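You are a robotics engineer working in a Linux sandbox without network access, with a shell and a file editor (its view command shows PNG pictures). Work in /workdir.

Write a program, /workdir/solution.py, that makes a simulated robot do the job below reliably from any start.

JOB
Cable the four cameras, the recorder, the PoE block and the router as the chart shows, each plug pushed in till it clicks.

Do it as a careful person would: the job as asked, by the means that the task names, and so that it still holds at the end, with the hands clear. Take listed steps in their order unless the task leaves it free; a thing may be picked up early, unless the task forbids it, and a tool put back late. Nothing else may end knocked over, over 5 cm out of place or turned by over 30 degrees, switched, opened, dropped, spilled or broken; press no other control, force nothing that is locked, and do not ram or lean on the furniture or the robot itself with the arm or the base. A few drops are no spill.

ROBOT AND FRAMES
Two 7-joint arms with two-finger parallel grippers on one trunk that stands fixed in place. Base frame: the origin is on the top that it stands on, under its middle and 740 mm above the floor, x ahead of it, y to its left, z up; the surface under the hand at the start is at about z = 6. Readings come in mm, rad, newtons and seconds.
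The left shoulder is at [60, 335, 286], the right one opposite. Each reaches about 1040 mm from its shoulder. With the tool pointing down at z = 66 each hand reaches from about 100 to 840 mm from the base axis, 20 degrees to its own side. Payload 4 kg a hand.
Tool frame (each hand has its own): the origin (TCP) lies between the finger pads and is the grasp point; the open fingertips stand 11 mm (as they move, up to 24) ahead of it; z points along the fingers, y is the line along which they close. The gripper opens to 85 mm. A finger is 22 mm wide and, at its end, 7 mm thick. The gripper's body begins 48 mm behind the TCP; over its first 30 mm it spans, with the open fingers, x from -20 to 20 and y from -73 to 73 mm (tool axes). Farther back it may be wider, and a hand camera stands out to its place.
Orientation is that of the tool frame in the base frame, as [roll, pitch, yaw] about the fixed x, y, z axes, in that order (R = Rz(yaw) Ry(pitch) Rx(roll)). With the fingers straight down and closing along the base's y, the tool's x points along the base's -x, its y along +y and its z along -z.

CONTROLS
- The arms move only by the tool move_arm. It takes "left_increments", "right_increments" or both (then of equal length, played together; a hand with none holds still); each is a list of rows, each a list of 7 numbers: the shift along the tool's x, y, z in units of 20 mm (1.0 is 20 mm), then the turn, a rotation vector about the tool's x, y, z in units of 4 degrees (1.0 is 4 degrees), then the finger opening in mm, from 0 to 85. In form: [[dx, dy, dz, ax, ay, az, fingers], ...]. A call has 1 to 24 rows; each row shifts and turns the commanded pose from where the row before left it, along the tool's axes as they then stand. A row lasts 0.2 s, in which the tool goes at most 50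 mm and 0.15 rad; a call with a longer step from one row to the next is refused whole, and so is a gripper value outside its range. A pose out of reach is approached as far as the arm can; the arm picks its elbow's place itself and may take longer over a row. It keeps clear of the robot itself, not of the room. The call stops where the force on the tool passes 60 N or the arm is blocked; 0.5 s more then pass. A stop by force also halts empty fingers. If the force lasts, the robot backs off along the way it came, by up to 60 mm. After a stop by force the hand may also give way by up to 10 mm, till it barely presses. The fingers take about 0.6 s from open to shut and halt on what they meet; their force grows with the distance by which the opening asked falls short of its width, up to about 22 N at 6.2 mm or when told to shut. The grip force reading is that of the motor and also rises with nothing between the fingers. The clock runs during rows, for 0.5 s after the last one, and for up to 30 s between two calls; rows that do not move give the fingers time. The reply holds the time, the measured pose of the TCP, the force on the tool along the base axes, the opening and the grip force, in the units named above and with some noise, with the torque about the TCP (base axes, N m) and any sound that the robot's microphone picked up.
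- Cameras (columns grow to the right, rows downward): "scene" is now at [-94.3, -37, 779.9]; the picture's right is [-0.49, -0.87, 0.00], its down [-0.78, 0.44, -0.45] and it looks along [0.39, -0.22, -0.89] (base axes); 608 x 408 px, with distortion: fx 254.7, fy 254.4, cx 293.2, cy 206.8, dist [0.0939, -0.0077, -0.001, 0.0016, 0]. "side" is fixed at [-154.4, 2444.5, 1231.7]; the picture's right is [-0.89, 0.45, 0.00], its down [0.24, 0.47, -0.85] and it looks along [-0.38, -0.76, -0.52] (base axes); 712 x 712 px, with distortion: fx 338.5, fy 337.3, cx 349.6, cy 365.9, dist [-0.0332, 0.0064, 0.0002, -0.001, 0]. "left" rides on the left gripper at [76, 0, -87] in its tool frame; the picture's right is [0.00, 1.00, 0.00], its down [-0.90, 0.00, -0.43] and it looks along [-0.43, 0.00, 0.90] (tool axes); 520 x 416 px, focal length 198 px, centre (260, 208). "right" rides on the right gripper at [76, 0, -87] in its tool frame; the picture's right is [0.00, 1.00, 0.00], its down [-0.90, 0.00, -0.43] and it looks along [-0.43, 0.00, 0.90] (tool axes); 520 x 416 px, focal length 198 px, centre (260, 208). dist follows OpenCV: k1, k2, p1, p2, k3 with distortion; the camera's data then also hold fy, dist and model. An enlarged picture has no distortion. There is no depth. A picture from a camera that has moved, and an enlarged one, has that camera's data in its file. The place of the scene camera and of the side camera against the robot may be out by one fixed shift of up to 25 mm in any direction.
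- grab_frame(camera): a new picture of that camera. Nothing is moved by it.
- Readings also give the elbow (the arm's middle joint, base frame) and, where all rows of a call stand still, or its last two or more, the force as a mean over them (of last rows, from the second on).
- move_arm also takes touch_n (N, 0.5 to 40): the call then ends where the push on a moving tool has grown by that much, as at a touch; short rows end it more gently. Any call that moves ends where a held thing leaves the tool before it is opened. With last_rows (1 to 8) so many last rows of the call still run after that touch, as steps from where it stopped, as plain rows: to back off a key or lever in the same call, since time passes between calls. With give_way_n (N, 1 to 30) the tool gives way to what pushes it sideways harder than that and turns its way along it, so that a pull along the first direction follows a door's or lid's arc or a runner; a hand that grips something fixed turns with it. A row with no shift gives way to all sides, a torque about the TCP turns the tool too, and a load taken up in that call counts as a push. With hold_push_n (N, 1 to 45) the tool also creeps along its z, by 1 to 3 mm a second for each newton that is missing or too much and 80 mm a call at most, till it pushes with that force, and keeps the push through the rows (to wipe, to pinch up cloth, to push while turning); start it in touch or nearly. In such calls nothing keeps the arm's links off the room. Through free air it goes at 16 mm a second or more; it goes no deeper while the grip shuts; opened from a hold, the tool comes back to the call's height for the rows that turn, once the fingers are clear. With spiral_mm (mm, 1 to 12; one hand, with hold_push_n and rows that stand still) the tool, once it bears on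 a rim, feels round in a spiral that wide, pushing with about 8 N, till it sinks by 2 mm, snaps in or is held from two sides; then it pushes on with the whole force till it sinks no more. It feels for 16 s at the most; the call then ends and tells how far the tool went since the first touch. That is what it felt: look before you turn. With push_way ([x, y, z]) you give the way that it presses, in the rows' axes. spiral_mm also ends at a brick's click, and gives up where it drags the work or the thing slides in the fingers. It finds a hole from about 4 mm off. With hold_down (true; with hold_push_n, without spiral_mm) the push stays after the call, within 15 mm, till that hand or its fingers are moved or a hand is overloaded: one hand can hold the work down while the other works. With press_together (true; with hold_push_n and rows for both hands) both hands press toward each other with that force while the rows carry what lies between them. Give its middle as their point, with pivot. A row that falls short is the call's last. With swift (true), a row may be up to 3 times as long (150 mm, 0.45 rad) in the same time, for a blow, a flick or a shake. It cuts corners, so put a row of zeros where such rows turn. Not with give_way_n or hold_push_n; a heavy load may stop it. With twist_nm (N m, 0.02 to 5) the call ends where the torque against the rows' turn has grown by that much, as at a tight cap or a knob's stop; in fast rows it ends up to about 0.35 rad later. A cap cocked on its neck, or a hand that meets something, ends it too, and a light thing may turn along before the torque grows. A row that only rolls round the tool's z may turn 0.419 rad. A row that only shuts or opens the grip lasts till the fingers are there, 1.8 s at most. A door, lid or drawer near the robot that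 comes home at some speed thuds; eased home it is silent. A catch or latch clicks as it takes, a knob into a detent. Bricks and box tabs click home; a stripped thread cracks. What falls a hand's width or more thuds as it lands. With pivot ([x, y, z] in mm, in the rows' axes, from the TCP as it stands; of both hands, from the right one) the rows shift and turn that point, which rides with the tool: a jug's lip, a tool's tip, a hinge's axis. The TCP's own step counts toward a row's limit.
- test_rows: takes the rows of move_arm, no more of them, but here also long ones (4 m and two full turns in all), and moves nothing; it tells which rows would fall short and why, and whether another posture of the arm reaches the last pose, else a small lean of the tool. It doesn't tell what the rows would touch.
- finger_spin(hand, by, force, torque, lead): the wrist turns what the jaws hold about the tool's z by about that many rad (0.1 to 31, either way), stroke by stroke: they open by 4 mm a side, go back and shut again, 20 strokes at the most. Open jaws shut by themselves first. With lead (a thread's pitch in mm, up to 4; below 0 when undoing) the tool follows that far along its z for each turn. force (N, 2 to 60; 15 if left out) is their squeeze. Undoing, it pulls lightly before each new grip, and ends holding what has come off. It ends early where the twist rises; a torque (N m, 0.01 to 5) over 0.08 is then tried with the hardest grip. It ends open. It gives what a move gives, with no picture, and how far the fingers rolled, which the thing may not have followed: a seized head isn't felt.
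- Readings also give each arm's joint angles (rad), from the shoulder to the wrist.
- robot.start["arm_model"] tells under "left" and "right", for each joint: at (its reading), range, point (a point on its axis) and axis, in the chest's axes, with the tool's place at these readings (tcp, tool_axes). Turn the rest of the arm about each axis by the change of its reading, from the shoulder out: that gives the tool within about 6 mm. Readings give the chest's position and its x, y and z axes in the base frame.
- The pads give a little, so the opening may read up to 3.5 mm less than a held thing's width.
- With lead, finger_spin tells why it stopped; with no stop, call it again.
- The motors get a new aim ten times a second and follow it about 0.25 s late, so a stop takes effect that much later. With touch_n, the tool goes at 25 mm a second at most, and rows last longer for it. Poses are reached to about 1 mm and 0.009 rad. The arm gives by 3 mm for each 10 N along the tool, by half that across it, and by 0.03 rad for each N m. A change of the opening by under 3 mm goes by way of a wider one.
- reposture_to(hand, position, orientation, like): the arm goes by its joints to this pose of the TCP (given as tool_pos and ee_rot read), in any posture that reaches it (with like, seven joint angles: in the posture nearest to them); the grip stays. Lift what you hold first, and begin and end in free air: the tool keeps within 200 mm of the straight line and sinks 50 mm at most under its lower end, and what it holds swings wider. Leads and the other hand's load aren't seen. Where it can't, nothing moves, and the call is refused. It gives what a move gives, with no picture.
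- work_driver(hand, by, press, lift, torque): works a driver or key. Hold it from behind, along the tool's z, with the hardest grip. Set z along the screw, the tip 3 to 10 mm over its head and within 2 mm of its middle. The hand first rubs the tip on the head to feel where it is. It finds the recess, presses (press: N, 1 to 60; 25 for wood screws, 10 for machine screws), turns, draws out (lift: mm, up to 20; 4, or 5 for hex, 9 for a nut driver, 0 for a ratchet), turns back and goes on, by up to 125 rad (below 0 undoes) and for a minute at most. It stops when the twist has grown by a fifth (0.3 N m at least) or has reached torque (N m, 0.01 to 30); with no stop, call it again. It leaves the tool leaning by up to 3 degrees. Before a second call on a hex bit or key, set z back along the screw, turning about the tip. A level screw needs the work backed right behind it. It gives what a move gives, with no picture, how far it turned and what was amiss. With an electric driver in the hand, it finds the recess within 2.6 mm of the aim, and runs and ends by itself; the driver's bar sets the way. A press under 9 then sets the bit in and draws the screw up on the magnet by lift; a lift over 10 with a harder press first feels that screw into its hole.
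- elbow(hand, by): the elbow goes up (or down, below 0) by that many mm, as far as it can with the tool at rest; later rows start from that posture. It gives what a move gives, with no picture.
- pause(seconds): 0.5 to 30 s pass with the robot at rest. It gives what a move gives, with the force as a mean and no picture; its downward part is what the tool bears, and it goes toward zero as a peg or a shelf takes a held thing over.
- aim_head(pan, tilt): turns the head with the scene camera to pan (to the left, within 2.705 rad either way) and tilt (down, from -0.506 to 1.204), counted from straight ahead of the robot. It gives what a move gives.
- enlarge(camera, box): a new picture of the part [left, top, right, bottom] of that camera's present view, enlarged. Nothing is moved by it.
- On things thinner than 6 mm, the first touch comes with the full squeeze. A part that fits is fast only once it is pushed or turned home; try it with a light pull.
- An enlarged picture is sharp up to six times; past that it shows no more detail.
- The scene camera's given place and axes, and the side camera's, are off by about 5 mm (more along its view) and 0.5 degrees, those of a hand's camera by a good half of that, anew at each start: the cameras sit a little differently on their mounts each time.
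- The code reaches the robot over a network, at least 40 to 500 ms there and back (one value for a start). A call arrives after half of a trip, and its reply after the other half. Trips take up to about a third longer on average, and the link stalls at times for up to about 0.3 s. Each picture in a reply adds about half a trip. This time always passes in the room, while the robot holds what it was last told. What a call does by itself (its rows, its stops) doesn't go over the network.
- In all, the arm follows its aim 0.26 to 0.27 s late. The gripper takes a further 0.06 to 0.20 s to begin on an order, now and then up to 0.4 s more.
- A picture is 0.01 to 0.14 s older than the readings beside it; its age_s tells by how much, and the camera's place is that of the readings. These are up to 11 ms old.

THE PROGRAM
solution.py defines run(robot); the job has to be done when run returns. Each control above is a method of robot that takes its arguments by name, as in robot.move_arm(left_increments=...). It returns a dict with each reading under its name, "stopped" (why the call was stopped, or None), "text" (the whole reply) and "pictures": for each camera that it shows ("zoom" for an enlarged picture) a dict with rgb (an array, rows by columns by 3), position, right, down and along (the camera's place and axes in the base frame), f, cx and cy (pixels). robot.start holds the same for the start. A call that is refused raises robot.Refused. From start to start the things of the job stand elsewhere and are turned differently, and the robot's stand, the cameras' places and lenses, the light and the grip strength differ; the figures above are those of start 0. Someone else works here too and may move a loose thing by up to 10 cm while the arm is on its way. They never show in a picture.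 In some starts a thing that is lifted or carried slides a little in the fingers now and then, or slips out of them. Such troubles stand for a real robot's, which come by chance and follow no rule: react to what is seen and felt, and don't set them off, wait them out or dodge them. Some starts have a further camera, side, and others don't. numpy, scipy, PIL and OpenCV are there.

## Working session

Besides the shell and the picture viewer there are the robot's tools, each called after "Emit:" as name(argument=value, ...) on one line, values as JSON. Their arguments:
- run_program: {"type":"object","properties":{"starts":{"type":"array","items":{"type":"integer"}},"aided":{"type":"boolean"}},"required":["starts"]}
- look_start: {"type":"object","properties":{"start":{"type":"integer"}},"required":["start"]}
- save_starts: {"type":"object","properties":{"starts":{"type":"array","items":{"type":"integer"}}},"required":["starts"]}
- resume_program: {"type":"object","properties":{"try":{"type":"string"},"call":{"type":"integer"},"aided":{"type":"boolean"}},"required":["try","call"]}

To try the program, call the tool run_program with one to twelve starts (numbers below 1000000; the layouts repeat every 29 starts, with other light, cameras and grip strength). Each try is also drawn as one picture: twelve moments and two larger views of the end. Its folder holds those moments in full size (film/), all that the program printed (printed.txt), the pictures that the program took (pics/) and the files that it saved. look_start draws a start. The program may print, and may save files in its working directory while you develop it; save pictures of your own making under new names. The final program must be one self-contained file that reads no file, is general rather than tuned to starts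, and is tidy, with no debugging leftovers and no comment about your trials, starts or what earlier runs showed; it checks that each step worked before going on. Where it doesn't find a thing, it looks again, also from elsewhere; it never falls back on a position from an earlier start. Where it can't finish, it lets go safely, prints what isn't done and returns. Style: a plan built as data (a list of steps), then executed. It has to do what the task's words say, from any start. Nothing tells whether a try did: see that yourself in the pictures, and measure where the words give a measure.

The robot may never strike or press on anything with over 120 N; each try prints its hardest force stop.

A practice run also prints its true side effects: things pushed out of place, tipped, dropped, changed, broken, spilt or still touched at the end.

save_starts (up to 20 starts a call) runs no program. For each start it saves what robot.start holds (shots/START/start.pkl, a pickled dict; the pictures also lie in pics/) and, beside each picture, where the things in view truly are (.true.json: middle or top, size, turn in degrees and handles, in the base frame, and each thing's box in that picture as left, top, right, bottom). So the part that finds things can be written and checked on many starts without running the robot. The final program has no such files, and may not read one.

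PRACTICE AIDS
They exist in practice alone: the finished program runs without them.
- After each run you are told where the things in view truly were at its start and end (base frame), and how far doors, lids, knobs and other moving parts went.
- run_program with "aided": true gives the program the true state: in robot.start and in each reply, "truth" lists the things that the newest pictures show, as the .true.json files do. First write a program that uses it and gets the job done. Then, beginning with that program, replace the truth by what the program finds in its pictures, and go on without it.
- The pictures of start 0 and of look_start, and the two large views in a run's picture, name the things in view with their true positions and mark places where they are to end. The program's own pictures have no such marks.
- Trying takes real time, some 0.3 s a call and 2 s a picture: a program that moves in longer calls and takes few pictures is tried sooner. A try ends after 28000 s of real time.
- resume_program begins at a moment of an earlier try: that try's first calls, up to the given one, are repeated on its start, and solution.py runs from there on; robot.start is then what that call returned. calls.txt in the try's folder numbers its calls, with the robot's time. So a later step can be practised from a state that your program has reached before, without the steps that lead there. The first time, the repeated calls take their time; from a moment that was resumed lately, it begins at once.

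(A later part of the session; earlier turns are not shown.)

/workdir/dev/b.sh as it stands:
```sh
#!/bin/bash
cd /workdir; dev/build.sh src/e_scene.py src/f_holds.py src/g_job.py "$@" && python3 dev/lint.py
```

```bash
cd /workdir; tail -c +25001 src/g_job.py
```

```text
fore it comes down on a plug, from which it sees that from behind."""
    return (plug.level() * plug_hold(lean)).moved(z=45)


def come_over(arm, route):
    """Brings a hand down to the beginning of a route."""
    arm.other.park()
    arm.travel(arm.pose.at_height(max(arm.pose.p[2], 110)), route[0].at_height(110), route[0], then=route[1:])


class Lead:
    def __init__(self, cell, colour):
        self.cell, self.colour, self.ports = cell, colour, CHART[colour]
        self.home = np.array([SURVEY_X, np.mean([place_of(port)[1] for port in self.ports])])
        self.last_seen = self.home   # the middle of the view that shows its loose plugs best
        self.tried = []

    @property
    def open_ports(self):
        return [port for port in self.ports if port not in self.cell.seated]

    @property
    def anchor(self):
        """The port that one end is in already, if any."""
        return next((self.cell.port(port) for port in self.ports if port in self.cell.seated), None)

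    def other_port(self, port):
        return self.ports[port == self.ports[0]]

    def is_due(self, port):
        """A loose socket gets its plug last, for it couldn't hold the lead in place."""
        return port not in SOCKETS or self.anchor is not None

    # ------------------------------------------------------------ finding it

    def is_anchored_at(self, point):
        ports = [self.cell.port(port) for port in self.ports if port in self.cell.seated - SOCKETS.keys()]
        return any((np.abs(port.inverse()(point)[:2]) < (45, 9)).all() for port in ports)

    def loose_plugs(self, scene):
        """(score, pose) for the plugs that still lack their ports."""
        return [(score, plug) for score, plug in scene.plugs(self.colour)
                if score > 0.5 or not self.is_anchored_at(plug(BOOT * X))][:len(self.open_ports)]

    def note_place(self, points):
        self.last_seen = np.minimum(self.cell.row.inverse()(points).mean(0)[:2] - (50, 0), (SURVEY_X, FAR))

    def look_for(self):
        """The scene about the lead's ports, the scene that shows the lead best, and its loose plugs in that."""
        def is_near(a, b, mm):
            return np.linalg.norm((a - b) * (1.5, 1)) < mm

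        tiles = sorted(np.array(TILES), key=lambda spot: abs(spot[1] - self.last_seen[1]))
        spots, visited, sights = [self.home, self.last_seen, *tiles], [], []
        while spots and len(sights) < 6:
            spot = spots.pop(0)
            if any(is_near(spot, other, 90) for other in visited):
                continue
            scene = self.cell.survey(spot)
            plugs, points = self.loose_plugs(scene), scene.plan.points[scene.lead(self.colour)]
            note('plugs', self.colour, [(round(float(score), 2), self.cell.row.inverse() * plug) for score, plug in plugs])  #dev
            plain = [plug.p for score, plug in plugs if score > PLAIN]
            visited.append(spot)
            shown = len(points) > 600 or any(score > 0.53 for score, _ in plugs)
            sights.append(((shown, len(plain), len(points)), scene, plugs))
            if shown:
                self.note_place(plain or points + 50 * X)
                if plain and is_near(self.last_seen, spot, 160 if len(plain) == len(self.open_ports) else 90):
                    break
                spots = [self.last_seen, *([] if plain else spots)]
        return sights[0][1], *max(sights, key=lambda sight: sight[0])[1:]

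    def port_for(self, scene, plug, others):
        """The port for a plug, by the leg of the lead's U that it ends, and whether that is plain to see."""
        if self.anchor is not None:
            return self.open_ports[0], True
        offset = (plug.inverse()(others[0].p)[1] - others[0].inverse()(plug.p)[1]) / 4 if others else scene.offset(self.colour, plug)
        return self.ports[int(offset > 0)], abs(offset) > 15

    # ------------------------------------------------------------ choosing what to do

    def swing(self, plug, port):
        """How far the plug is to turn on its way, so that the lead ends without a loop."""
        heading = wrapped(plug.heading - self.cell.row.heading)
        if self.anchor is None:
            return -heading
        bent = 90 if plug.p[1] > self.anchor.p[1] else 270
        return (0 if port == self.ports[0] else 360) - (bent + wrapped(heading - bent))

    def trip(self, plug, way, arms, leans):
        """How the plug can be picked up and taken along the way, or None."""
        hands = sorted(itertools.product(arms, leans), key=lambda hand: 20 * arms.index(hand[0]) + abs(hand[1]))
        for rank, (arm, lean) in itertools.product((0, 1), hands):
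            lookout = lookouts(plug, lean)[rank]
            if arm.can([lookout, poised(plug, lean), *(pose * plug_hold(lean) for pose in (lying(plug), *way))]):
                return Trip(arm, lean, lookout, way)
        return None

    def lifted(self, plug, way_down):
        """A plug's way when its whole lead goes along; that is first drawn forward from under any lead that is in its ports."""
        spot, way = self.cell.row.inverse()(plug.p), []
        spans = [[place_of(port)[1] for port in ports] for ports in CHART.values() if self.cell.seated & set(ports)]
        if -230 < spot[0] < -30 and any(right - 30 < spot[1] < left + 30 for left, right in spans):
            plug = plug.level().moved(x=-25 - spot[0]).at_height(100)
            way = [plug]
        turned = Pose(plug.p, way_down[0].R).moved(x=min(0, way_down[0].p[0] - plug.p[0]))
        return [*way, *(pose.level().at_height(HANG) for pose in (plug, turned, way_down[0])), *way_down]

    def best_landing(self, home, port):
        """How much room the other plug has when the lead is laid before that port, and from how far aside to lay it."""
        room, goal = home.room(but=self.colour), self.cell.port(port).ahead(-TIP - 20)
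        return max((min(28, home.plan.value(room, landing(goal, aside)).min()) - abs(abs(aside) - 45) / 10, aside)
                   for aside in side_of(self.colour, port) * np.array([15, 30, 45, 60]))

    def trip_to(self, plug, port, aside):
        """How the plug can be taken from the bench to a stop before its port, and then into that; or None."""
        inside = self.cell.port(port).ahead(SEATED - TIP)
        stop = self.cell.row * STANDBY if port in SOCKETS else inside.ahead(-SEATED - 10)
        if self.anchor is None:
            way = [*self.lifted(plug, laid(stop.ahead(-10).at_height(45), aside)), stop, inside]
        else:
            way = [*swung(plug, stop, self.swing(plug, port)), inside]
        if port in SOCKETS:
            return self.trip(plug, way, [self.cell.right], [JOIN_LEAN])
        return self.trip(plug, way, self.cell.arms_for((plug.p[1] + inside.p[1]) / 2), PORT_LEANS)

    def is_trapped(self, plug):
        """Whether a plug lies within the loop of a lead that is in its ports."""
        return within(self.cell.row.inverse()(plug.p), [colour for colour, ports in CHART.items() if self.cell.seated >= set(ports)])

    def picks(self, home, scene, plugs):
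        """The ways to get hold of the lead, each with a cost."""
        trapped = any(self.is_trapped(plug) for _, plug in plugs)
        for score, plug in plugs:
            port, sure = self.port_for(scene, plug, [other for plain, other in plugs if other is not plug and plain > PLAIN])
            room, aside = self.best_landing(home, port)
            trip = self.trip_to(plug, port, aside) if sure and self.is_due(port) else None
            cost = 3 * (score < PLAIN) + min(6, boot_grip(scene, plug, self.colour, trip.lean if trip else 0).entries[0].cost)
            if trip is None:
                cost += 6
            elif self.anchor is None:
                cost += abs(trip.lean) / 20 + min(4, (28 - room) / 5) + 4 * (trapped and not self.is_trapped(plug))
            yield Pick(cost, plug, port, 'boot', trip)
            yield Pick(11 + 3 * (score < PLAIN), plug, port, 'cable', None)
            yield Pick(15, plug, port, 'tow', None)
        for end in scene.cable_ends(self.colour):
            if self.anchor is None or np.linalg.norm(end.p - self.anchor.p) > 50:
                yield Pick(16, end, self.port_for(scene, end, [])[0], 'end', None)

    def choose(self, picks):
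        """The cheapest pick, shunning what was tried in vain."""
        def cost(pick):
            return pick.cost + 4 * sum(np.linalg.norm(pick.plug.p - old.plug.p) < 15 and pick.kind == old.kind for old in self.tried)

        pick = min(picks, key=cost, default=None)
        if pick is None:
            raise Trouble(f'the {self.colour} lead was not found')
        note('pick', cost(pick), pick.port, self.cell.row.inverse() * pick.plug, pick.kind, pick.trip and (pick.trip.arm.name, pick.trip.lean))  #dev
        self.tried.append(pick)
        return pick

    # ------------------------------------------------------------ doing it

    def look_down(self, plug, trip):
        """The scene close around a plug."""
        arm = trip.arm
        arm.other.park()
        arm.travel(arm.pose.at_height(max(arm.pose.p[2], 150)), trip.lookout.at_height(150), trip.lookout, opening=28,
                   then=[poised(plug, trip.lean), *(pose * plug_hold(trip.lean) for pose in (lying(plug), *trip.way))])
        middle = plug([-20, 0, 0])
        view = arm.look(middle, 210)
        keep(view, 'above_' + self.colour, guess=(plug.p, plug.R))  #dev
        return Scene(view, self.cell.row, middle[:2] - 85, middle[:2] + 85, 0.5)

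    def inspect(self, scene, plug, trip):
        """Looks at a plug from behind as well; gives its pose, and whether its latch is up."""
        near = [pose for _, pose in scene.plugs(self.colour) if np.linalg.norm(pose.p - plug.p) < 25
                and abs(wrapped(pose.heading - plug.heading)) < 30]
        if not near:
            raise Trouble(f'the {self.colour} plug is no longer where it was seen')
        trip.arm.move(poised(near[0], trip.lean), rest=1)
        views = [scene.view, trip.arm.look(near[0].p, 90)]
        keep(views[1], 'behind_' + self.colour, guess=(near[0].p, near[0].R))  #dev
        pattern = plug_pattern(self.colour, 1.2)
        plug, score = pattern.fit(views, near[0].moved(z=3), (5, 4, 6, 15, 15, 8), (1.5, 0.7))
        plug, share = pattern.refine(views, plug, plug, (5, 5, 5, 10, 10, 10))
        latch = with_latch(Pattern(), 1.2).scores(views, plug, np.zeros((1, 6)), 0.7)[0]
        note('inspect', self.colour, self.cell.row.inverse() * plug, score, share, latch)  #dev
        return (plug, True) if latch > 0.27 else (near[0], False)

    def advance(self):
        """Takes a loose plug into its port, or else lays it so that this can be done."""
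        note('ADVANCE', self.colour, self.open_ports, 'call', getattr(self.cell, 'n', 0))  #dev
        home, wide, plugs = self.look_for()
        _, plug, port, kind, direct = self.choose(self.picks(home, wide, plugs))
        trip = direct or self.trip(plug, [], self.cell.arms_for(plug.p[1]), RELAY_LEANS)
        if trip is None or kind == 'tow':
            return self.tow(wide, plug, port)
        scene, upside_down = self.look_down(plug, trip), kind == 'end'
        if kind == 'boot':
            plug, latch_up = self.inspect(scene, plug, trip)
            if not latch_up:
                kind, upside_down = 'cable', not scene.is_crossed(plug, self.colour, 0)
        if kind == 'boot' and direct:
            self.connect(trip, scene, plug, port, home)
        else:
            port = self.other_port(port) if upside_down and self.anchor is None else port
            grip_on = boot_grip if kind == 'boot' else cable_grip
            self.relay(wide, scene, plug, port, (grip_on(scene, plug, self.colour, lean) for lean in RELAY_LEANS))

    def connect(self, trip, scene, plug, port, home):
        """Picks a plug up and pushes it into its port."""
        arm = trip.arm
        pick_up(arm, scene, plug, self.colour, boot_grip(scene, plug, self.colour, trip.lean))
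        see_held(arm, self.colour)
        if port in SOCKETS and lean_of(arm.load) < JOIN_LEAN - 6:
            raise Trouble(f'the {self.colour} plug has turned in the fingers')
        carry(arm, trip.way[:-1], then=trip.way[-1:])
        self.last_seen = self.home
        if port in SOCKETS:
            self.cell.sockets[port].join(arm, self.colour, home)
        else:
            plug_in(self.cell, arm, self.colour, port)
        note('SEATED', self.colour, port)  #dev

    def relay(self, wide, scene, plug, port, grips):
        """Lays a plug at a clear place, as the one for that port."""
        start = lying(plug)
        hands = ((arm, grip) for grip in grips if grip for arm in self.cell.arms_for(start.p[1]))
        hands = list(itertools.islice(((arm, grip) for arm, grip in hands if arm.can([start * grip.hold])), 4))
        for spot, (arm, grip) in itertools.product(self.clear_spots(wide, plug, port), hands):
            over = spot.moved(z=20)
            if self.anchor is not None:
                way = swung(start, over, wrapped(spot.heading - start.heading))
            else:
                side = side_of(self.colour, port)
                way = self.lifted(start, laid(over, 35 * side) if grip.width > 10 else toppled(over, side))
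            route = [pose * grip.hold for pose in (start.moved(z=45), start, *way, spot)]
            if arm.can(route):
                break
        else:
            return self.tow(wide, plug, port)
        note('RELAY', arm.name, grip.width, lean_of(grip.hold.inverse()), 'to', self.cell.row.inverse() * spot, port)  #dev
        come_over(arm, route)
        pick_up(arm, scene, plug, self.colour, grip)
        self.note_place([spot.p])
        carry(arm, way, then=[spot])
        put_down(arm, 5.5)
        let_go(arm)

    def tow(self, scene, plug, port):
        """Draws the lead by its cable, so that a plug which cannot be got at comes out onto the open bench."""
        def awkwardness(place):
            return abs(np.linalg.norm(place.p - plug.p) - 70) / 25 + scene.covered(place, (-14, 15), (-22, 23), but=self.colour) / 10

        def is_near_plug(place):
            return 45 < np.linalg.norm(place.p - plug.p) < (np.linalg.norm(place.p - self.anchor.p) if self.anchor else FAR)

        places = sorted(filter(is_near_plug, scene.cable_places(self.colour)), key=awkwardness)
        goal = self.cell.row * rest_of(self.colour, self.other_port(port)) if self.anchor else self.cell.port(port).ahead(-70)
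        way = (goal.ahead(-45).p - plug.p) * (1, 0.4, 0)
        way *= np.clip(np.linalg.norm(way), 50, 120) / np.linalg.norm(way)
        for arm, lean, place, heading in itertools.product(self.cell.arms_for(plug.p[1]), (0, -28, 28, -42, 42), places, (0, 180)):
            start, grip = Pose.at(place.p, place.heading + heading), Grip(tips_at((0, 0, LOW - 5), lean, 5), 5, 4, [Entry(0, 24)])
            drawn = [start.moved(z=15), start.moved(*way).moved(z=15)]
            route = [pose * grip.hold for pose in (start.moved(z=45), start, *drawn)]
            arm.other.park()
            if arm.can(route):
                break
        else:
            raise Trouble(f'no hand reaches the {self.colour} lead')
        note('TOW', arm.name, lean, self.cell.row.inverse() * start, way)  #dev
        come_over(arm, route)
        take(arm, start, grip)
        self.note_place([plug.p + way])
        carry(arm, drawn)
        put_down(arm, 5.5)
        let_go(arm)

    def clear_spots(self, scene, plug, port):
        """Poses at which the plug would lie free, the best for its way to the port first."""
        room, goal = scene.room(but=self.colour), self.cell.port(port).ahead(-75)
        if self.anchor is not None:
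            rest = self.cell.row * rest_of(self.colour, self.other_port(port))
            spots = [rest.ahead(x, y) for x in (0, -30, -60) for y in (0, -20, 20)]
            return sorted(spots, key=lambda spot: -min(28, scene.plan.value(room, spot(PLUG_LINE)).min()))
        points = scene.plan.points[::12, ::12].reshape(-1, 3)
        points = points[np.abs(self.cell.row.inverse()(points)[:, 0] + 105) < 60]
        lines = np.vstack([PLUG_LINE, PLUG_LINE + (-22, 114 * side_of(self.colour, port), 0)])
        spots, chosen = [], []
        for part in (1, 0.7, 0.4):
            facing = Pose.at((0, 0, 0), plug.heading + np.clip(self.swing(plug, port) * part, -130, 130))
            clear = scene.plan.value(room, points[:, None] + facing(lines)).min(1)
            worth = np.minimum(clear, 28) - np.linalg.norm(points - goal.p, axis=1) / 12 + 4 * part
            spots += [(value, facing.moved(*point)) for value, point in zip(worth, points)]
        for _, spot in sorted(spots, key=lambda entry: -entry[0]):
            if len(chosen) < 24 and all(np.linalg.norm(spot.p - other.p) + abs(wrapped(spot.heading - other.heading)) > 45
                                        for other in chosen):
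                chosen.append(spot)
        return chosen


# ---------------------------------------------------------------- the plan

Step = namedtuple('Step', 'action arguments')

# Pairs of leads of which the first is better plugged in before the second, and how much that counts.
RATHER_FIRST = {('orange', 'red'): 100, ('orange', 'white'): 4, ('red', 'white'): 4, ('black', 'pink'): 3}

# A loose lead in the row's frame: its left and right boot (None if hidden), its points, and how much of others lies on it.
Lie = namedtuple('Lie', 'boots points under')


def hindrance(lies, colour, earlier):
    """How hard a lead is to deal with when the earlier ones are plugged in and the rest still lie loose."""
    def crowding(point, things, reach):
        return 1 if point is None else np.clip((reach - cdist([point], np.vstack([[(FAR, FAR)], *things])).min()) / 16, 0, 1)

    later = set(CHART) - earlier - {colour}
    cost = sum(RATHER_FIRST.get((colour, other), 0) for other in earlier)
    if colour not in lies:
        return cost + len(later)
    loops, loose = [loop_of(other) for other in earlier], [lies[other].points for other in later if other in lies]
    boots = [5 * crowding(boot, loops + loose, 26) + 1.5 * (boot is not None and within(boot, earlier)) for boot in lies[colour].boots]
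    rests = [rest_of(colour, port)(-10 * X)[:2] for port in CHART[colour]]
    rests = [6 * crowding(rest, loops, 34) + 3 * crowding(rest, loose, 26) for rest in rests]
    cost += min(sum(lies[colour].under[other] for other in later) / 8, 5)
    if CHART[colour][0] not in SOCKETS:
        return cost + min(np.add(boots, rests))
    before_sockets = any(((points[:, 0] > -55) & (np.abs(points[:, 1] - 86) < 35)).any() for points in loose)
    return cost + min(boots[0] + 4, boots[1]) + rests[1] + 4 * before_sockets


class Job:
    def __init__(self, robot):
        self.cell = Cell(robot)
        self.leads = {colour: Lead(self.cell, colour) for colour in CHART}

    def see_leads(self):
        """How each lead lies, from the view that shows it best."""
        lies, ranks, to_row = {}, {}, self.cell.row.inverse()
        for spot in TILES:
            scene = self.cell.survey(spot)
            for colour, lead in self.leads.items():
                plugs = [plug for score, plug in scene.plugs(colour)[:2] if score > PLAIN]
                boots = {lead.port_for(scene, plug, [other for other in plugs if other is not plug])[0]: to_row(plug(BOOT * X))[:2]
                         for plug in plugs}
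                rank = len(boots), -sum(abs(y - spot[1]) for _, y in boots.values())
                if rank > ranks.get(colour, (0, 0)):
                    ranks[colour] = rank
                    lead.note_place([plug.p for plug in plugs])
                    lies[colour] = Lie([boots.get(port) for port in lead.ports],
                                       to_row(scene.plan.points[scene.lead(colour)])[::7, :2], scene.lying_on(colour))
        return lies

    def make_plan(self):
        """The steps: the leads in the order that hinders least, a look over the work, and what is left."""
        lies = self.see_leads()
        self.cell.attempt(self.cell.sockets['camera C'].check_caught)
        costs = {(colour, earlier): hindrance(lies, colour, earlier) for colour in CHART for count in range(len(CHART))
                 for earlier in map(frozenset, itertools.combinations(set(CHART) - {colour}, count))}
        order = min(itertools.permutations(CHART),
                    key=lambda order: sum(costs[colour, frozenset(order[:i])] for i, colour in enumerate(order)))
        note('PLAN', [(colour, round(float(costs[colour, frozenset(order[:i])]), 1)) for i, colour in enumerate(order)])  #dev
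        connecting = [Step(self.connect, (colour,)) for colour in order]
        checking = [Step(self.cell.attempt, (self.check, spot)) for spot in TILES]
        return [*connecting * 3, *checking, *connecting * 3]

    def connect(self, colour):
        """Works on a lead till it is in, or has failed twice."""
        lead, failures = self.leads[colour], 0
        for _ in range(5):
            if lead.open_ports and failures < 2:
                failures += not self.cell.attempt(lead.advance)

    def check(self, spot):
        """Takes back each port about that spot which is empty while a plug of its lead lies loose."""
        scene = self.cell.survey(spot)
        for colour, ports in CHART.items():
            empty = {port for port in ports if port in PORTS and scene.is_empty(self.cell.port(port), colour)}
            if empty & self.cell.seated: note('EMPTY', colour, empty)  #dev
            if empty & self.cell.seated and any(score > 0.5 for score, _ in scene.plugs(colour)):
                self.cell.seated -= empty


CAP = 2100  #dev
def run(robot):
    job = Job(robot)
    try:
        job.cell.learn()
        for step in job.make_plan():
            step.action(*step.arguments)
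    except Trouble as trouble:
        print(trouble)
    for arm in (job.cell.left, job.cell.right):
        job.cell.free(arm)
        with suppress(Trouble):
            arm.park()
    missing = [f'{colour} to {port}' for colour, lead in job.leads.items() for port in lead.open_ports]
    note('END', missing)  #dev
    print('not done: ' + ', '.join(missing) if missing else 'all plugs are in')
```

```bash
cd /workdir; dev/b.sh; rm -rf src_032; cp -r src src_032; wc solution.py
```

```text
undefined set()
unused defs set()
unknown self/arm attrs set()
unused globals set()
  2248  14206 118990 solution.py
```

Emit:
run_program(starts=[51,53,54,55,57,46,48,52,42,43,33,68])

```text
start 51: the program ran to its end; ended at 1167 s after 496 calls; force stops 0; side effects: none; picture: runs/032_start51/film.png
truly, at the start (base frame, mm): white patch lead middle [259.0, -1.0, 3.0]; first white patch plug middle [356.0, 43.0, 5.0], turned -92.0 degrees; second white patch plug middle [354.0, -49.0, 5.0], turned -91.0 degrees; red patch lead middle [262.0, -156.0, 3.0]; first red patch plug middle [366.0, -132.0, 5.0], turned -103.0 degrees; second red patch plug middle [345.0, -222.0, 5.0], turned -103.0 degrees; orange patch lead middle [222.0, 199.0, 3.0]; first orange patch plug middle [283.0, 287.0, 5.0], turned -61.0 degrees; second orange patch plug middle [329.0, 207.0, 5.0], turned -60.0 degrees; black patch lead middle [170.0, -428.0, 3.0]; first black patch plug middle [276.0, -414.0, 5.0], turned -108.0 degrees; second black patch plug middle [247.0, -502.0, 5.0], turned -108.0 degrees; purple patch lead middle [209.0, -32.0, 5.0]; first purple patch plug middle [307.0, 12.0, 5.0], turned -92.0 degrees; second purple patch plug middle [303.0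, -82.0, 5.0], turned -92.0 degrees; pink patch lead middle [248.0, -323.0, 3.0]
truly, at the end (base frame, mm): white patch lead middle [321.0, 155.0, 10.0]; first white patch plug middle [405.0, 257.0, 14.0], turned -90.0 degrees; second white patch plug middle [405.0, 53.0, 16.0], turned -90.0 degrees; red patch lead middle [318.0, 87.0, 9.0]; first red patch plug middle [418.0, 154.0, 9.0], turned -86.0 degrees; second red patch plug middle [405.0, 21.0, 16.0], turned -90.0 degrees; orange patch lead middle [311.0, 43.0, 7.0]; first orange patch plug middle [406.0, 108.0, 9.0], turned -84.0 degrees; second orange patch plug middle [405.0, -11.0, 16.0], turned -90.0 degrees; black patch lead middle [309.0, -143.0, 10.0]; first black patch plug middle [405.0, -107.0, 16.0], turned -90.0 degrees; second black patch plug middle [405.0, -179.0, 16.0], turned -90.0 degrees; purple patch lead middle [310.0, -262.0, 9.0]; first purple patch plug middle [405.0, -211.0, 16.0], turned -90.0 degrees; second purple patch plug middle [405.0, -313.0, 16.0], turned -90.0 degrees; pink patch lead middle [311.0, -414.0, 9.0]
all plugs are in

start 53: the program ran to its end; ended at 1455 s after 587 calls; force stops 0; side effects: none; picture: runs/032_start53/film.png
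truly, at the start (base frame, mm): white patch lead middle [222.0, 2.0, 6.0]; first white patch plug middle [282.0, 89.0, 5.0], turned -61.0 degrees; second white patch plug middle [332.0, 4.0, 5.0], turned -65.0 degrees; red patch lead middle [206.0, -67.0, 4.0]; first red patch plug middle [315.0, -62.0, 5.0], turned -113.0 degrees; second red patch plug middle [268.0, -157.0, 5.0], turned -120.0 degrees; orange patch lead middle [223.0, 287.0, 3.0]; first orange patch plug middle [321.0, 330.0, 5.0], turned -92.0 degrees; second orange patch plug middle [318.0, 238.0, 5.0], turned -92.0 degrees; black patch lead middle [255.0, -323.0, 3.0]; first black patch plug middle [345.0, -266.0, 5.0], turned -84.0 degrees; second black patch plug middle [356.0, -358.0, 5.0], turned -83.0 degrees; purple patch lead middle [228.0, 70.0, 3.0]; first purple patch plug middle [312.0, 135.0, 5.0], turned -78.0 degrees; second purple patch plug middle [331.0, 45.0, 5.0], turned -77.0 degrees; pink patch lead middle [197.0, -221.0, 4.0]
truly, at the end (base frame, mm): white patch lead middle [321.0, 205.0, 9.0]; first white patch plug middle [405.0, 307.0, 14.0], turned -90.0 degrees; second white patch plug middle [405.0, 103.0, 16.0], turned -90.0 degrees; red patch lead middle [318.0, 139.0, 10.0]; first red patch plug middle [419.0, 207.0, 10.0], turned -83.0 degrees; second red patch plug middle [405.0, 71.0, 16.0], turned -90.0 degrees; orange patch lead middle [322.0, 98.0, 7.0]; first orange patch plug middle [429.0, 160.0, 9.0], turned -82.0 degrees; second orange patch plug middle [405.0, 39.0, 16.0], turned -90.0 degrees; black patch lead middle [309.0, -94.0, 10.0]; first black patch plug middle [405.0, -57.0, 16.0], turned -90.0 degrees; second black patch plug middle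 [405.0, -129.0, 16.0], turned -90.0 degrees; purple patch lead middle [310.0, -212.0, 9.0]; first purple patch plug middle [405.0, -161.0, 16.0], turned -90.0 degrees; second purple patch plug middle [405.0, -263.0, 16.0], turned -90.0 degrees; pink patch lead middle [311.0, -364.0, 9.0]
all plugs are in

start 54: the program ran to its end; ended at 1234 s after 535 calls; force stops 0; side effects: none; picture: runs/032_start54/film.png
truly, at the start (base frame, mm): white patch lead middle [190.0, 60.0, 3.0]; first white patch plug middle [273.0, 127.0, 5.0], turned -77.0 degrees; second white patch plug middle [294.0, 37.0, 5.0], turned -77.0 degrees; red patch lead middle [221.0, -117.0, 3.0]; first red patch plug middle [310.0, -58.0, 5.0], turned -82.0 degrees; second red patch plug middle [322.0, -149.0, 5.0], turned -82.0 degrees; orange patch lead middle [337.0, 329.0, 3.0]; first orange patch plug middle [443.0, 315.0, 5.0], turned -124.0 degrees; second orange patch plug middle [392.0, 238.0, 5.0], turned -123.0 degrees; black patch lead middle [264.0, -418.0, 3.0]; first black patch plug middle [370.0, -436.0, 5.0], turned -125.0 degrees; second black patch plug middle [315.0, -510.0, 5.0], turned -124.0 degrees; purple patch lead middle [265.0, 16.0, 5.0]; first purple patch plug middle [336.0, 96.0, 5.0], turned -68.0 degrees; second purple patch plug middle [371.0, 10.0, 5.0], turned -68.0 degrees; pink patch lead middle [224.0, -333.0, 5.0]
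truly, at the end (base frame, mm): white patch lead middle [321.0, 155.0, 9.0]; first white patch plug middle [405.0, 257.0, 14.0], turned -90.0 degrees; second white patch plug middle [405.0, 53.0, 16.0], turned -90.0 degrees; red patch lead middle [319.0, 90.0, 10.0]; first red patch plug middle [420.0, 156.0, 10.0], turned -87.0 degrees; second red patch plug middle [405.0, 21.0, 16.0], turned -90.0 degrees; orange patch lead middle [323.0, 52.0, 7.0]; first orange patch plug middle [429.0, 115.0, 10.0], turned -82.0 degrees; second orange patch plug middle [405.0, -11.0, 16.0], turned -90.0 degrees; black patch lead middle [309.0, -143.0, 10.0]; first black patch plug middle [405.0, -107.0, 16.0], turned -90.0 degrees; second black patch plug middle [405.0, -179.0, 16.0], turned -90.0 degrees; purple patch lead middle [310.0, -262.0, 9.0]; first purple patch plug middle [405.0, -211.0, 16.0], turned -90.0 degrees; second purple patch plug middle [405.0, -313.0, 16.0], turned -90.0 degrees; pink patch lead middle [311.0, -414.0, 9.0]
all plugs are in

start 55: the program ran to its end; ended at 2100 s after 955 calls; force stops 2, the hardest at 66 N; side effects: rig white lead is still touched; picture: runs/032_start55/film.png
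truly, at the start (base frame, mm): white patch lead middle [273.0, -9.0, 3.0]; first white patch plug middle [371.0, 33.0, 5.0], turned -92.0 degrees; second white patch plug middle [367.0, -59.0, 5.0], turned -92.0 degrees; red patch lead middle [202.0, -150.0, 5.0]; first red patch plug middle [304.0, -119.0, 5.0], turned -99.0 degrees; second red patch plug middle [290.0, -210.0, 5.0], turned -99.0 degrees; orange patch lead middle [293.0, 268.0, 3.0]; first orange patch plug middle [398.0, 287.0, 5.0], turned -105.0 degrees; second orange patch plug middle [374.0, 199.0, 5.0], turned -105.0 degrees; black patch lead middle [191.0, -385.0, 3.0]; first black patch plug middle [296.0, -406.0, 5.0], turned -127.0 degrees; second black patch plug middle [241.0, -480.0, 5.0], turned -127.0 degrees; purple patch lead middle [218.0, 31.0, 5.0]; first purple patch plug middle [309.0, 87.0, 5.0], turned -84.0 degrees; second purple patch plug middle [319.0, -3.0, 5.0], turned -83.0 degrees; pink patch lead middle [225.0, -194.0, 3.0]
truly, at the end (base frame, mm): white patch lead middle [398.0, 153.0, 19.0]; first white patch plug middle [405.0, 257.0, 14.0], turned -90.0 degrees; second white patch plug middle [534.0, 130.0, 8.0], turned -71.0 degrees; red patch lead middle [318.0, 84.0, 21.0]; first red patch plug middle [418.0, 155.0, 12.0], turned -81.0 degrees; second red patch plug middle [405.0, 21.0, 16.0], turned -90.0 degrees; orange patch lead middle [317.0, 71.0, 25.0]; first orange patch plug middle [411.0, 136.0, 14.0], turned -90.0 degrees; second orange patch plug middle [405.0, -11.0, 16.0], turned -90.0 degrees; black patch lead middle [309.0, -143.0, 10.0]; first black patch plug middle [405.0, -107.0, 16.0], turned -90.0 degrees; second black patch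 plug middle [405.0, -179.0, 16.0], turned -90.0 degrees; purple patch lead middle [310.0, -258.0, 11.0]; first purple patch plug middle [405.0, -211.0, 16.0], turned -90.0 degrees; second purple patch plug middle [405.0, -313.0, 16.0], turned -90.0 degrees; pink patch lead middle [311.0, -414.0, 9.0]

start 57: the program ran to its end; ended at 1132 s after 498 calls; force stops 0; side effects: none; picture: runs/032_start57/film.png
truly, at the start (base frame, mm): white patch lead middle [182.0, 24.0, 3.0]; first white patch plug middle [281.0, 64.0, 5.0], turned -94.0 degrees; second white patch plug middle [275.0, -28.0, 5.0], turned -94.0 degrees; red patch lead middle [209.0, -201.0, 3.0]; first red patch plug middle [301.0, -147.0, 5.0], turned -85.0 degrees; second red patch plug middle [309.0, -239.0, 5.0], turned -85.0 degrees; orange patch lead middle [212.0, 277.0, 3.0]; first orange patch plug middle [318.0, 288.0, 5.0], turned -110.0 degrees; second orange patch plug middle [287.0, 202.0, 5.0], turned -110.0 degrees; black patch lead middle [241.0, -464.0, 3.0]; first black patch plug middle [343.0, -435.0, 5.0], turned -100.0 degrees; second black patch plug middle [328.0, -526.0, 5.0], turned -100.0 degrees; purple patch lead middle [263.0, 8.0, 5.0]; first purple patch plug middle [370.0, -2.0, 5.0], turned -122.0 degrees; second purple patch plug middle [322.0, -80.0, 5.0], turned -121.0 degrees; pink patch lead middle [268.0, -343.0, 3.0]
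truly, at the end (base frame, mm): white patch lead middle [321.0, 155.0, 10.0]; first white patch plug middle [405.0, 257.0, 14.0], turned -90.0 degrees; second white patch plug middle [405.0, 53.0, 16.0], turned -90.0 degrees; red patch lead middle [319.0, 84.0, 9.0]; first red patch plug middle [422.0, 149.0, 9.0], turned -84.0 degrees; second red patch plug middle [405.0, 21.0, 16.0], turned -90.0 degrees; orange patch lead middle [319.0, 48.0, 7.0]; first orange patch plug middle [423.0, 106.0, 9.0], turned -87.0 degrees; second orange patch plug middle [405.0, -11.0, 16.0], turned -90.0 degrees; black patch lead middle [309.0, -143.0, 10.0]; first black patch plug middle [405.0, -107.0, 16.0], turned -90.0 degrees; second black patch plug middle [405.0, -179.0, 16.0], turned -90.0 degrees; purple patch lead middle [310.0, -263.0, 10.0]; first purple patch plug middle [405.0, -211.0, 16.0], turned -90.0 degrees; second purple patch plug middle [405.0, -313.0, 16.0], turned -90.0 degrees; pink patch lead middle [311.0, -414.0, 9.0]
all plugs are in

start 46: the program ran to its end; ended at 2100 s after 1017 calls; force stops 0; side effects: rig orange plug a is still touched; picture: runs/032_start46/film.png
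truly, at the start (base frame, mm): white patch lead middle [149.0, 10.0, 5.0]; first white patch plug middle [255.0, -3.0, 5.0], turned -123.0 degrees; second white patch plug middle [203.0, -82.0, 5.0], turned -124.0 degrees; red patch lead middle [198.0, -241.0, 3.0]; first red patch plug middle [293.0, -194.0, 5.0], turned -89.0 degrees; second red patch plug middle [295.0, -286.0, 5.0], turned -89.0 degrees; orange patch lead middle [159.0, 219.0, 3.0]; first black patch plug middle [198.0, -400.0, 5.0], turned -87.0 degrees; second black patch plug middle [203.0, -492.0, 5.0], turned -87.0 degrees; purple patch lead middle [186.0, -83.0, 3.0]; first purple patch plug middle [289.0, -54.0, 5.0], turned -100.0 degrees; second purple patch plug middle [273.0, -144.0, 5.0], turned -100.0 degrees; pink patch lead middle [166.0, -408.0, 5.0]; first pink patch plug middle [243.0, -333.0, 5.0], turned -71.0 degrees; second pink patch plug middle [272.0, -421.0, 5.0], turned -71.0 degrees; second bench bullet lead middle [552.0, 70.0, 12.0]
truly, at the end (base frame, mm): white patch lead middle [243.0, 165.0, 6.0]; first white patch plug middle [355.0, 207.0, 14.0], turned -90.0 degrees; second white patch plug middle [314.0, 80.0, 5.0], turned -111.0 degrees; red patch lead middle [228.0, -2.0, 8.0]; first red patch plug middle [278.0, 72.0, 6.0], turned -82.0 degrees; second red patch plug middle [355.0, -29.0, 16.0], turned -90.0 degrees; orange patch lead middle [208.0, -68.0, 43.0]; first orange patch plug middle [216.0, -27.0, 75.0], turned -91.0 degrees; black patch lead middle [259.0, -193.0, 10.0]; second black patch plug middle [355.0, -229.0, 16.0], turned -90.0 degrees; purple patch lead middle [260.0, -309.0, 9.0]; first purple patch plug middle [355.0,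 -261.0, 16.0], turned -90.0 degrees; second purple patch plug middle [355.0, -363.0, 16.0], turned -90.0 degrees; pink patch lead middle [261.0, -464.0, 8.0]; first orange patch plug latch middle [230.0, -27.0, 75.0], turned to -0.0 degrees (shut 0.0, open 8.0); first red patch plug latch middle [292.0, 75.0, 10.0], turned to -0.0 degrees (shut 0.0, open 8.0)
truly, parts that move: first purple patch plug latch turns from 0 (shut) to 8 (open) degrees: -0 at the start, -0 to -0 on the way, -0 at the end; first red patch plug latch turns from 0 (shut) to 8 (open) degrees: -0 at the start, -0 to -0 on the way, -0 at the end; second red patch plug latch turns from 0 (shut) to 8 (open) degrees: -0 at the start, -0 to -0 on the way, -0 at the end; second pink patch plug latch turns from 0 (shut) to 8 (open) degrees: -0 at the start, -0 to -0 on the way, -0 at the end; second purple patch plug latch turns from 0 (shut) to 8 (open) degrees: -0 at the start, -0 to -0 on the way, -0 at the end; first white patch plug latch turns from 0 (shut) to 8 (open) degrees: -0 at the start, -0 to -0 on the way, -0 at the end; second white patch plug latch turns from 0 (shut) to 8 (open) degrees: -0 at the start, -0 to -0 on the way, -0 at the end; first pink patch plug latch turns from 0 (shut) to 8 (open) degrees: -0 at the start, -0 to -0 on the way, -0 at the end

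start 48: the program ran to its end; ended at 1592 s after 720 calls; force stops 0; side effects: none; picture: runs/032_start48/film.png
truly, at the start (base frame, mm): white patch lead middle [186.0, 155.0, 3.0]; first white patch plug middle [292.0, 156.0, 5.0], turned -115.0 degrees; second white patch plug middle [254.0, 72.0, 5.0], turned -115.0 degrees; red patch lead middle [236.0, -76.0, 5.0]; first red patch plug middle [334.0, -28.0, 5.0], turned -89.0 degrees; second red patch plug middle [331.0, -124.0, 5.0], turned -91.0 degrees; orange patch lead middle [183.0, 315.0, 3.0]; first orange patch plug middle [278.0, 362.0, 5.0], turned -89.0 degrees; second orange patch plug middle [280.0, 270.0, 5.0], turned -89.0 degrees; black patch lead middle [199.0, -258.0, 5.0]; first black patch plug middle [301.0, -220.0, 5.0], turned -96.0 degrees; second black patch plug middle [287.0, -320.0, 5.0], turned -99.0 degrees; purple patch lead middle [262.0, -17.0, 3.0]; first purple patch plug middle [363.0, 17.0, 5.0], turned -97.0 degrees; second purple patch plug middle [352.0, -74.0, 5.0], turned -97.0 degrees; pink patch lead middle [264.0, -208.0, 3.0]
truly, at the end (base frame, mm): white patch lead middle [321.0, 255.0, 9.0]; first white patch plug middle [405.0, 357.0, 14.0], turned -90.0 degrees; second white patch plug middle [405.0, 153.0, 16.0], turned -90.0 degrees; red patch lead middle [322.0, 189.0, 10.0]; first red patch plug middle [426.0, 244.0, 9.0], turned -95.0 degrees; second red patch plug middle [405.0, 121.0, 16.0], turned -90.0 degrees; orange patch lead middle [319.0, 147.0, 7.0]; first orange patch plug middle [423.0, 213.0, 11.0], turned -82.0 degrees; second orange patch plug middle [405.0, 89.0, 16.0], turned -90.0 degrees;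 black patch lead middle [309.0, -43.0, 10.0]; first black patch plug middle [405.0, -7.0, 16.0], turned -90.0 degrees; second black patch plug middle [405.0, -79.0, 16.0], turned -90.0 degrees; purple patch lead middle [310.0, -162.0, 9.0]; first purple patch plug middle [405.0, -111.0, 16.0], turned -90.0 degrees; second purple patch plug middle [405.0, -213.0, 16.0], turned -90.0 degrees; pink patch lead middle [311.0, -314.0, 9.0]
all plugs are in

start 52: the program ran to its end; ended at 1352 s after 552 calls; force stops 1, the hardest at 60 N; side effects: none; picture: runs/032_start52/film.png
truly, at the start (base frame, mm): white patch lead middle [203.0, 107.0, 3.0]; first white patch plug middle [298.0, 155.0, 5.0], turned -89.0 degrees; second white patch plug middle [300.0, 63.0, 5.0], turned -89.0 degrees; red patch lead middle [189.0, -78.0, 3.0]; first red patch plug middle [286.0, -34.0, 5.0], turned -91.0 degrees; second red patch plug middle [284.0, -126.0, 5.0], turned -91.0 degrees; orange patch lead middle [219.0, 356.0, 3.0]; first orange patch plug middle [316.0, 400.0, 5.0], turned -91.0 degrees; second orange patch plug middle [314.0, 308.0, 5.0], turned -91.0 degrees; black patch lead middle [209.0, -391.0, 3.0]; first black patch plug middle [292.0, -324.0, 5.0], turned -77.0 degrees; second black patch plug middle [313.0, -413.0, 5.0], turned -77.0 degrees; purple patch lead middle [220.0, 49.0, 5.0]; first purple patch plug middle [312.0, 104.0, 5.0], turned -85.0 degrees; second purple patch plug middle [318.0, 12.0, 5.0], turned -84.0 degrees; pink patch lead middle [172.0, -184.0, 3.0]
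truly, at the end (base frame, mm): white patch lead middle [320.0, 256.0, 13.0]; first white patch plug middle [405.0, 357.0, 14.0], turned -90.0 degrees; second white patch plug middle [405.0, 153.0, 16.0], turned -90.0 degrees; red patch lead middle [370.0, 257.0, 15.0]; first red patch plug middle [442.0, 317.0, 8.0], turned -128.0 degrees; second red patch plug middle [405.0, 121.0, 16.0], turned -90.0 degrees; orange patch lead middle [318.0, 150.0, 7.0]; first orange patch plug middle [421.0, 212.0, 9.0], turned -86.0 degrees; second orange patch plug middle [405.0, 89.0, 16.0], turned -90.0 degrees; black patch lead middle [309.0, -43.0, 10.0]; second black patch plug middle [405.0, -79.0, 16.0], turned -90.0 degrees; purple patch lead middle [310.0, -162.0, 9.0]; first purple patch plug middle [405.0, -111.0, 16.0], turned -90.0 degrees; second purple patch plug middle [405.0, -213.0, 16.0], turned -90.0 degrees; pink patch lead middle [311.0, -314.0, 9.0]; first pink patch plug middle [405.0, -251.0, 16.0], turned -90.0 degrees
all plugs are in

start 42: the program ran to its end; ended at 1501 s after 571 calls; force stops 0; side effects: none; picture: runs/032_start42/film.png
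truly, at the start (base frame, mm): white patch lead middle [121.0, 55.0, 3.0]; first white patch plug middle [210.0, 114.0, 5.0], turned -82.0 degrees; second white patch plug middle [223.0, 23.0, 5.0], turned -82.0 degrees; red patch lead middle [208.0, -147.0, 3.0]; first red patch plug middle [304.0, -100.0, 5.0], turned -90.0 degrees; second red patch plug middle [304.0, -192.0, 5.0], turned -90.0 degrees; orange patch lead middle [146.0, 220.0, 3.0]; first orange patch plug middle [250.0, 242.0, 5.0], turned -104.0 degrees; second orange patch plug middle [228.0, 152.0, 5.0], turned -104.0 degrees; black patch lead middle [213.0, -331.0, 3.0]; first black patch plug middle [319.0, -343.0, 5.0], turned -123.0 degrees; second black patch plug middle [270.0, -421.0, 5.0], turned -122.0 degrees; purple patch lead middle [209.0, -99.0, 6.0]; first purple patch plug middle [303.0, -51.0, 5.0], turned -89.0 degrees; second purple patch plug middle [305.0, -143.0, 5.0], turned -88.0 degrees; pink patch lead middle [140.0, -200.0, 5.0]
truly, at the end (base frame, mm): white patch lead middle [271.0, 206.0, 9.0]; first white patch plug middle [355.0, 307.0, 14.0], turned -90.0 degrees; second white patch plug middle [355.0, 103.0, 16.0], turned -90.0 degrees; red patch lead middle [272.0, 129.0, 11.0]; first red patch plug middle [378.0, 181.0, 10.0], turned -90.0 degrees; second red patch plug middle [355.0, 71.0, 16.0], turned -90.0 degrees; orange patch lead middle [280.0, 119.0, 7.0]; first orange patch plug middle [386.0, 202.0, 11.0], turned -81.0 degrees; second orange patch plug middle [355.0, 39.0, 16.0], turned -90.0 degrees; black patch lead middle [259.0, -93.0, 10.0]; first black patch plug middle [355.0, -57.0, 16.0], turned -90.0 degrees; second black patch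 plug middle [355.0, -129.0, 16.0], turned -90.0 degrees; purple patch lead middle [261.0, -212.0, 11.0]; first purple patch plug middle [355.0, -161.0, 16.0], turned -90.0 degrees; second purple patch plug middle [355.0, -263.0, 16.0], turned -90.0 degrees; pink patch lead middle [261.0, -364.0, 9.0]
all plugs are in

start 43: the program ran to its end; ended at 2101 s after 1061 calls; force stops 0; side effects: none; picture: runs/032_start43/film.png
truly, at the start (base frame, mm): white patch lead middle [201.0, 116.0, 3.0]; first white patch plug middle [307.0, 128.0, 5.0], turned -109.0 degrees; second white patch plug middle [277.0, 41.0, 5.0], turned -109.0 degrees; red patch lead middle [222.0, -237.0, 4.0]; first red patch plug middle [287.0, -150.0, 5.0], turned -61.0 degrees; second red patch plug middle [326.0, -231.0, 5.0], turned -61.0 degrees; orange patch lead middle [263.0, 286.0, 3.0]; first orange patch plug middle [358.0, 335.0, 5.0], turned -88.0 degrees; second orange patch plug middle [361.0, 243.0, 5.0], turned -88.0 degrees; black patch lead middle [180.0, -392.0, 3.0]; first black patch plug middle [285.0, -408.0, 5.0], turned -124.0 degrees; second black patch plug middle [234.0, -484.0, 5.0], turned -124.0 degrees; purple patch lead middle [245.0, -14.0, 3.0]; first purple patch plug middle [349.0, 24.0, 5.0], turned -99.0 degrees; second purple patch plug middle [334.0, -67.0, 5.0], turned -99.0 degrees; pink patch lead middle [244.0, -315.0, 6.0]
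truly, at the end (base frame, mm): white patch lead middle [321.0, 156.0, 12.0]; first white patch plug middle [405.0, 257.0, 14.0], turned -90.0 degrees; second white patch plug middle [405.0, 53.0, 16.0], turned -90.0 degrees; red patch lead middle [281.0, 49.0, 19.0]; first red patch plug middle [332.0, 60.0, 8.0], turned -129.0 degrees; second red patch plug middle [405.0, 21.0, 16.0], turned -90.0 degrees; orange patch lead middle [323.0, 52.0, 16.0]; first orange patch plug middle [426.0, 125.0, 10.0], turned -79.0 degrees; second orange patch plug middle [405.0, -11.0, 16.0], turned -90.0 degrees; black patch lead middle [309.0, -143.0, 10.0]; first black patch plug middle [405.0, -107.0, 16.0], turned -90.0 degrees; second black patch plug middle [405.0, -179.0, 16.0], turned -90.0 degrees; purple patch lead middle [310.0, -266.0, 8.0]; first purple patch plug middle [405.0, -211.0, 16.0], turned -90.0 degrees; second purple patch plug middle [405.0, -313.0, 16.0], turned -90.0 degrees; pink patch lead middle [298.0, -284.0, 24.0]

start 33: the program ran to its end; ended at 1199 s after 492 calls; force stops 0; side effects: none; picture: runs/032_start33/film.png
truly, at the start (base frame, mm): white patch lead middle [198.0, -84.0, 5.0]; first white patch plug middle [265.0, -7.0, 5.0], turned -67.0 degrees; second white patch plug middle [301.0, -70.0, 5.0], turned -58.0 degrees; red patch lead middle [267.0, -213.0, 3.0]; first red patch plug middle [372.0, -193.0, 5.0], turned -105.0 degrees; second red patch plug middle [349.0, -282.0, 5.0], turned -105.0 degrees; orange patch lead middle [149.0, 90.0, 3.0]; first orange patch plug middle [249.0, 125.0, 5.0], turned -97.0 degrees; second orange patch plug middle [239.0, 34.0, 5.0], turned -96.0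 degrees; black patch lead middle [202.0, -536.0, 3.0]; first black patch plug middle [278.0, -461.0, 5.0], turned -71.0 degrees; second black patch plug middle [308.0, -548.0, 5.0], turned -71.0 degrees; purple patch lead middle [267.0, -84.0, 3.0]; first purple patch plug middle [352.0, -18.0, 5.0], turned -78.0 degrees; second purple patch plug middle [369.0, -110.0, 5.0], turned -77.0 degrees; pink patch lead middle [223.0, -410.0, 3.0]
truly, at the end (base frame, mm): white patch lead middle [321.0, 105.0, 9.0]; first white patch plug middle [405.0, 207.0, 14.0], turned -90.0 degrees; second white patch plug middle [405.0, 3.0, 16.0], turned -90.0 degrees; red patch lead middle [323.0, 35.0, 10.0]; first red patch plug middle [429.0, 94.0, 9.0], turned -89.0 degrees; second red patch plug middle [405.0, -29.0, 16.0], turned -90.0 degrees; orange patch lead middle [317.0, -6.0, 7.0]; first orange patch plug middle [417.0, 62.0, 10.0], turned -80.0 degrees; second orange patch plug middle [405.0, -61.0, 16.0], turned -90.0 degrees; black patch lead middle [309.0, -193.0, 10.0]; first black patch plug middle [405.0, -157.0, 16.0], turned -90.0 degrees; second black patch plug middle [405.0, -229.0, 16.0], turned -90.0 degrees; purple patch lead middle [310.0, -312.0, 9.0]; first purple patch plug middle [405.0, -261.0, 16.0], turned -90.0 degrees; second purple patch plug middle [405.0, -363.0, 16.0], turned -90.0 degrees; pink patch lead middle [311.0, -464.0, 9.0]
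all plugs are in

start 68: the program ran to its end; ended at 1892 s after 786 calls; force stops 0; side effects: none; picture: runs/032_start68/film.png
truly, at the start (base frame, mm): white patch lead middle [188.0, 105.0, 3.0]; first white patch plug middle [290.0, 136.0, 5.0], turned -99.0 degrees; second white patch plug middle [276.0, 45.0, 5.0], turned -99.0 degrees; red patch lead middle [109.0, -111.0, 5.0]; first red patch plug middle [203.0, -60.0, 5.0], turned -87.0 degrees; second red patch plug middle [207.0, -153.0, 5.0], turned -88.0 degrees; orange patch lead middle [161.0, 206.0, 3.0]; first orange patch plug middle [227.0, 290.0, 5.0], turned -64.0 degrees; second orange patch plug middle [268.0, 208.0, 5.0], turned -64.0 degrees; black patch lead middle [170.0, -457.0, 3.0]; first black patch plug middle [276.0, -444.0, 5.0], turned -108.0 degrees; second black patch plug middle [247.0, -531.0, 5.0], turned -108.0 degrees; purple patch lead middle [156.0, -39.0, 3.0]; first purple patch plug middle [258.0, -6.0, 5.0], turned -97.0 degrees; second purple patch plug middle [245.0, -97.0, 5.0], turned -97.0 degrees; pink patch lead middle [200.0, -238.0, 3.0]
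truly, at the end (base frame, mm): white patch lead middle [271.0, 155.0, 9.0]; first white patch plug middle [355.0, 257.0, 14.0], turned -90.0 degrees; second white patch plug middle [355.0, 53.0, 16.0], turned -90.0 degrees; red patch lead middle [266.0, 85.0, 12.0]; first red patch plug middle [365.0, 158.0, 12.0], turned -81.0 degrees; second red patch plug middle [355.0, 21.0, 16.0], turned -90.0 degrees; orange patch lead middle [274.0, 51.0, 7.0]; first orange patch plug middle [382.0, 113.0, 9.0], turned -81.0 degrees; second orange patch plug middle [355.0, -11.0, 16.0], turned -90.0 degrees; black patch lead middle [259.0, -143.0, 10.0]; first black patch plug middle [355.0, -107.0, 16.0], turned -90.0 degrees; second black patch plug middle [355.0, -179.0, 16.0], turned -90.0 degrees; purple patch lead middle [260.0, -262.0, 9.0]; first purple patch plug middle [355.0, -211.0, 16.0], turned -90.0 degrees; second purple patch plug middle [355.0, -313.0, 16.0], turned -90.0 degrees; pink patch lead middle [261.0, -413.0, 9.0]
all plugs are in
```

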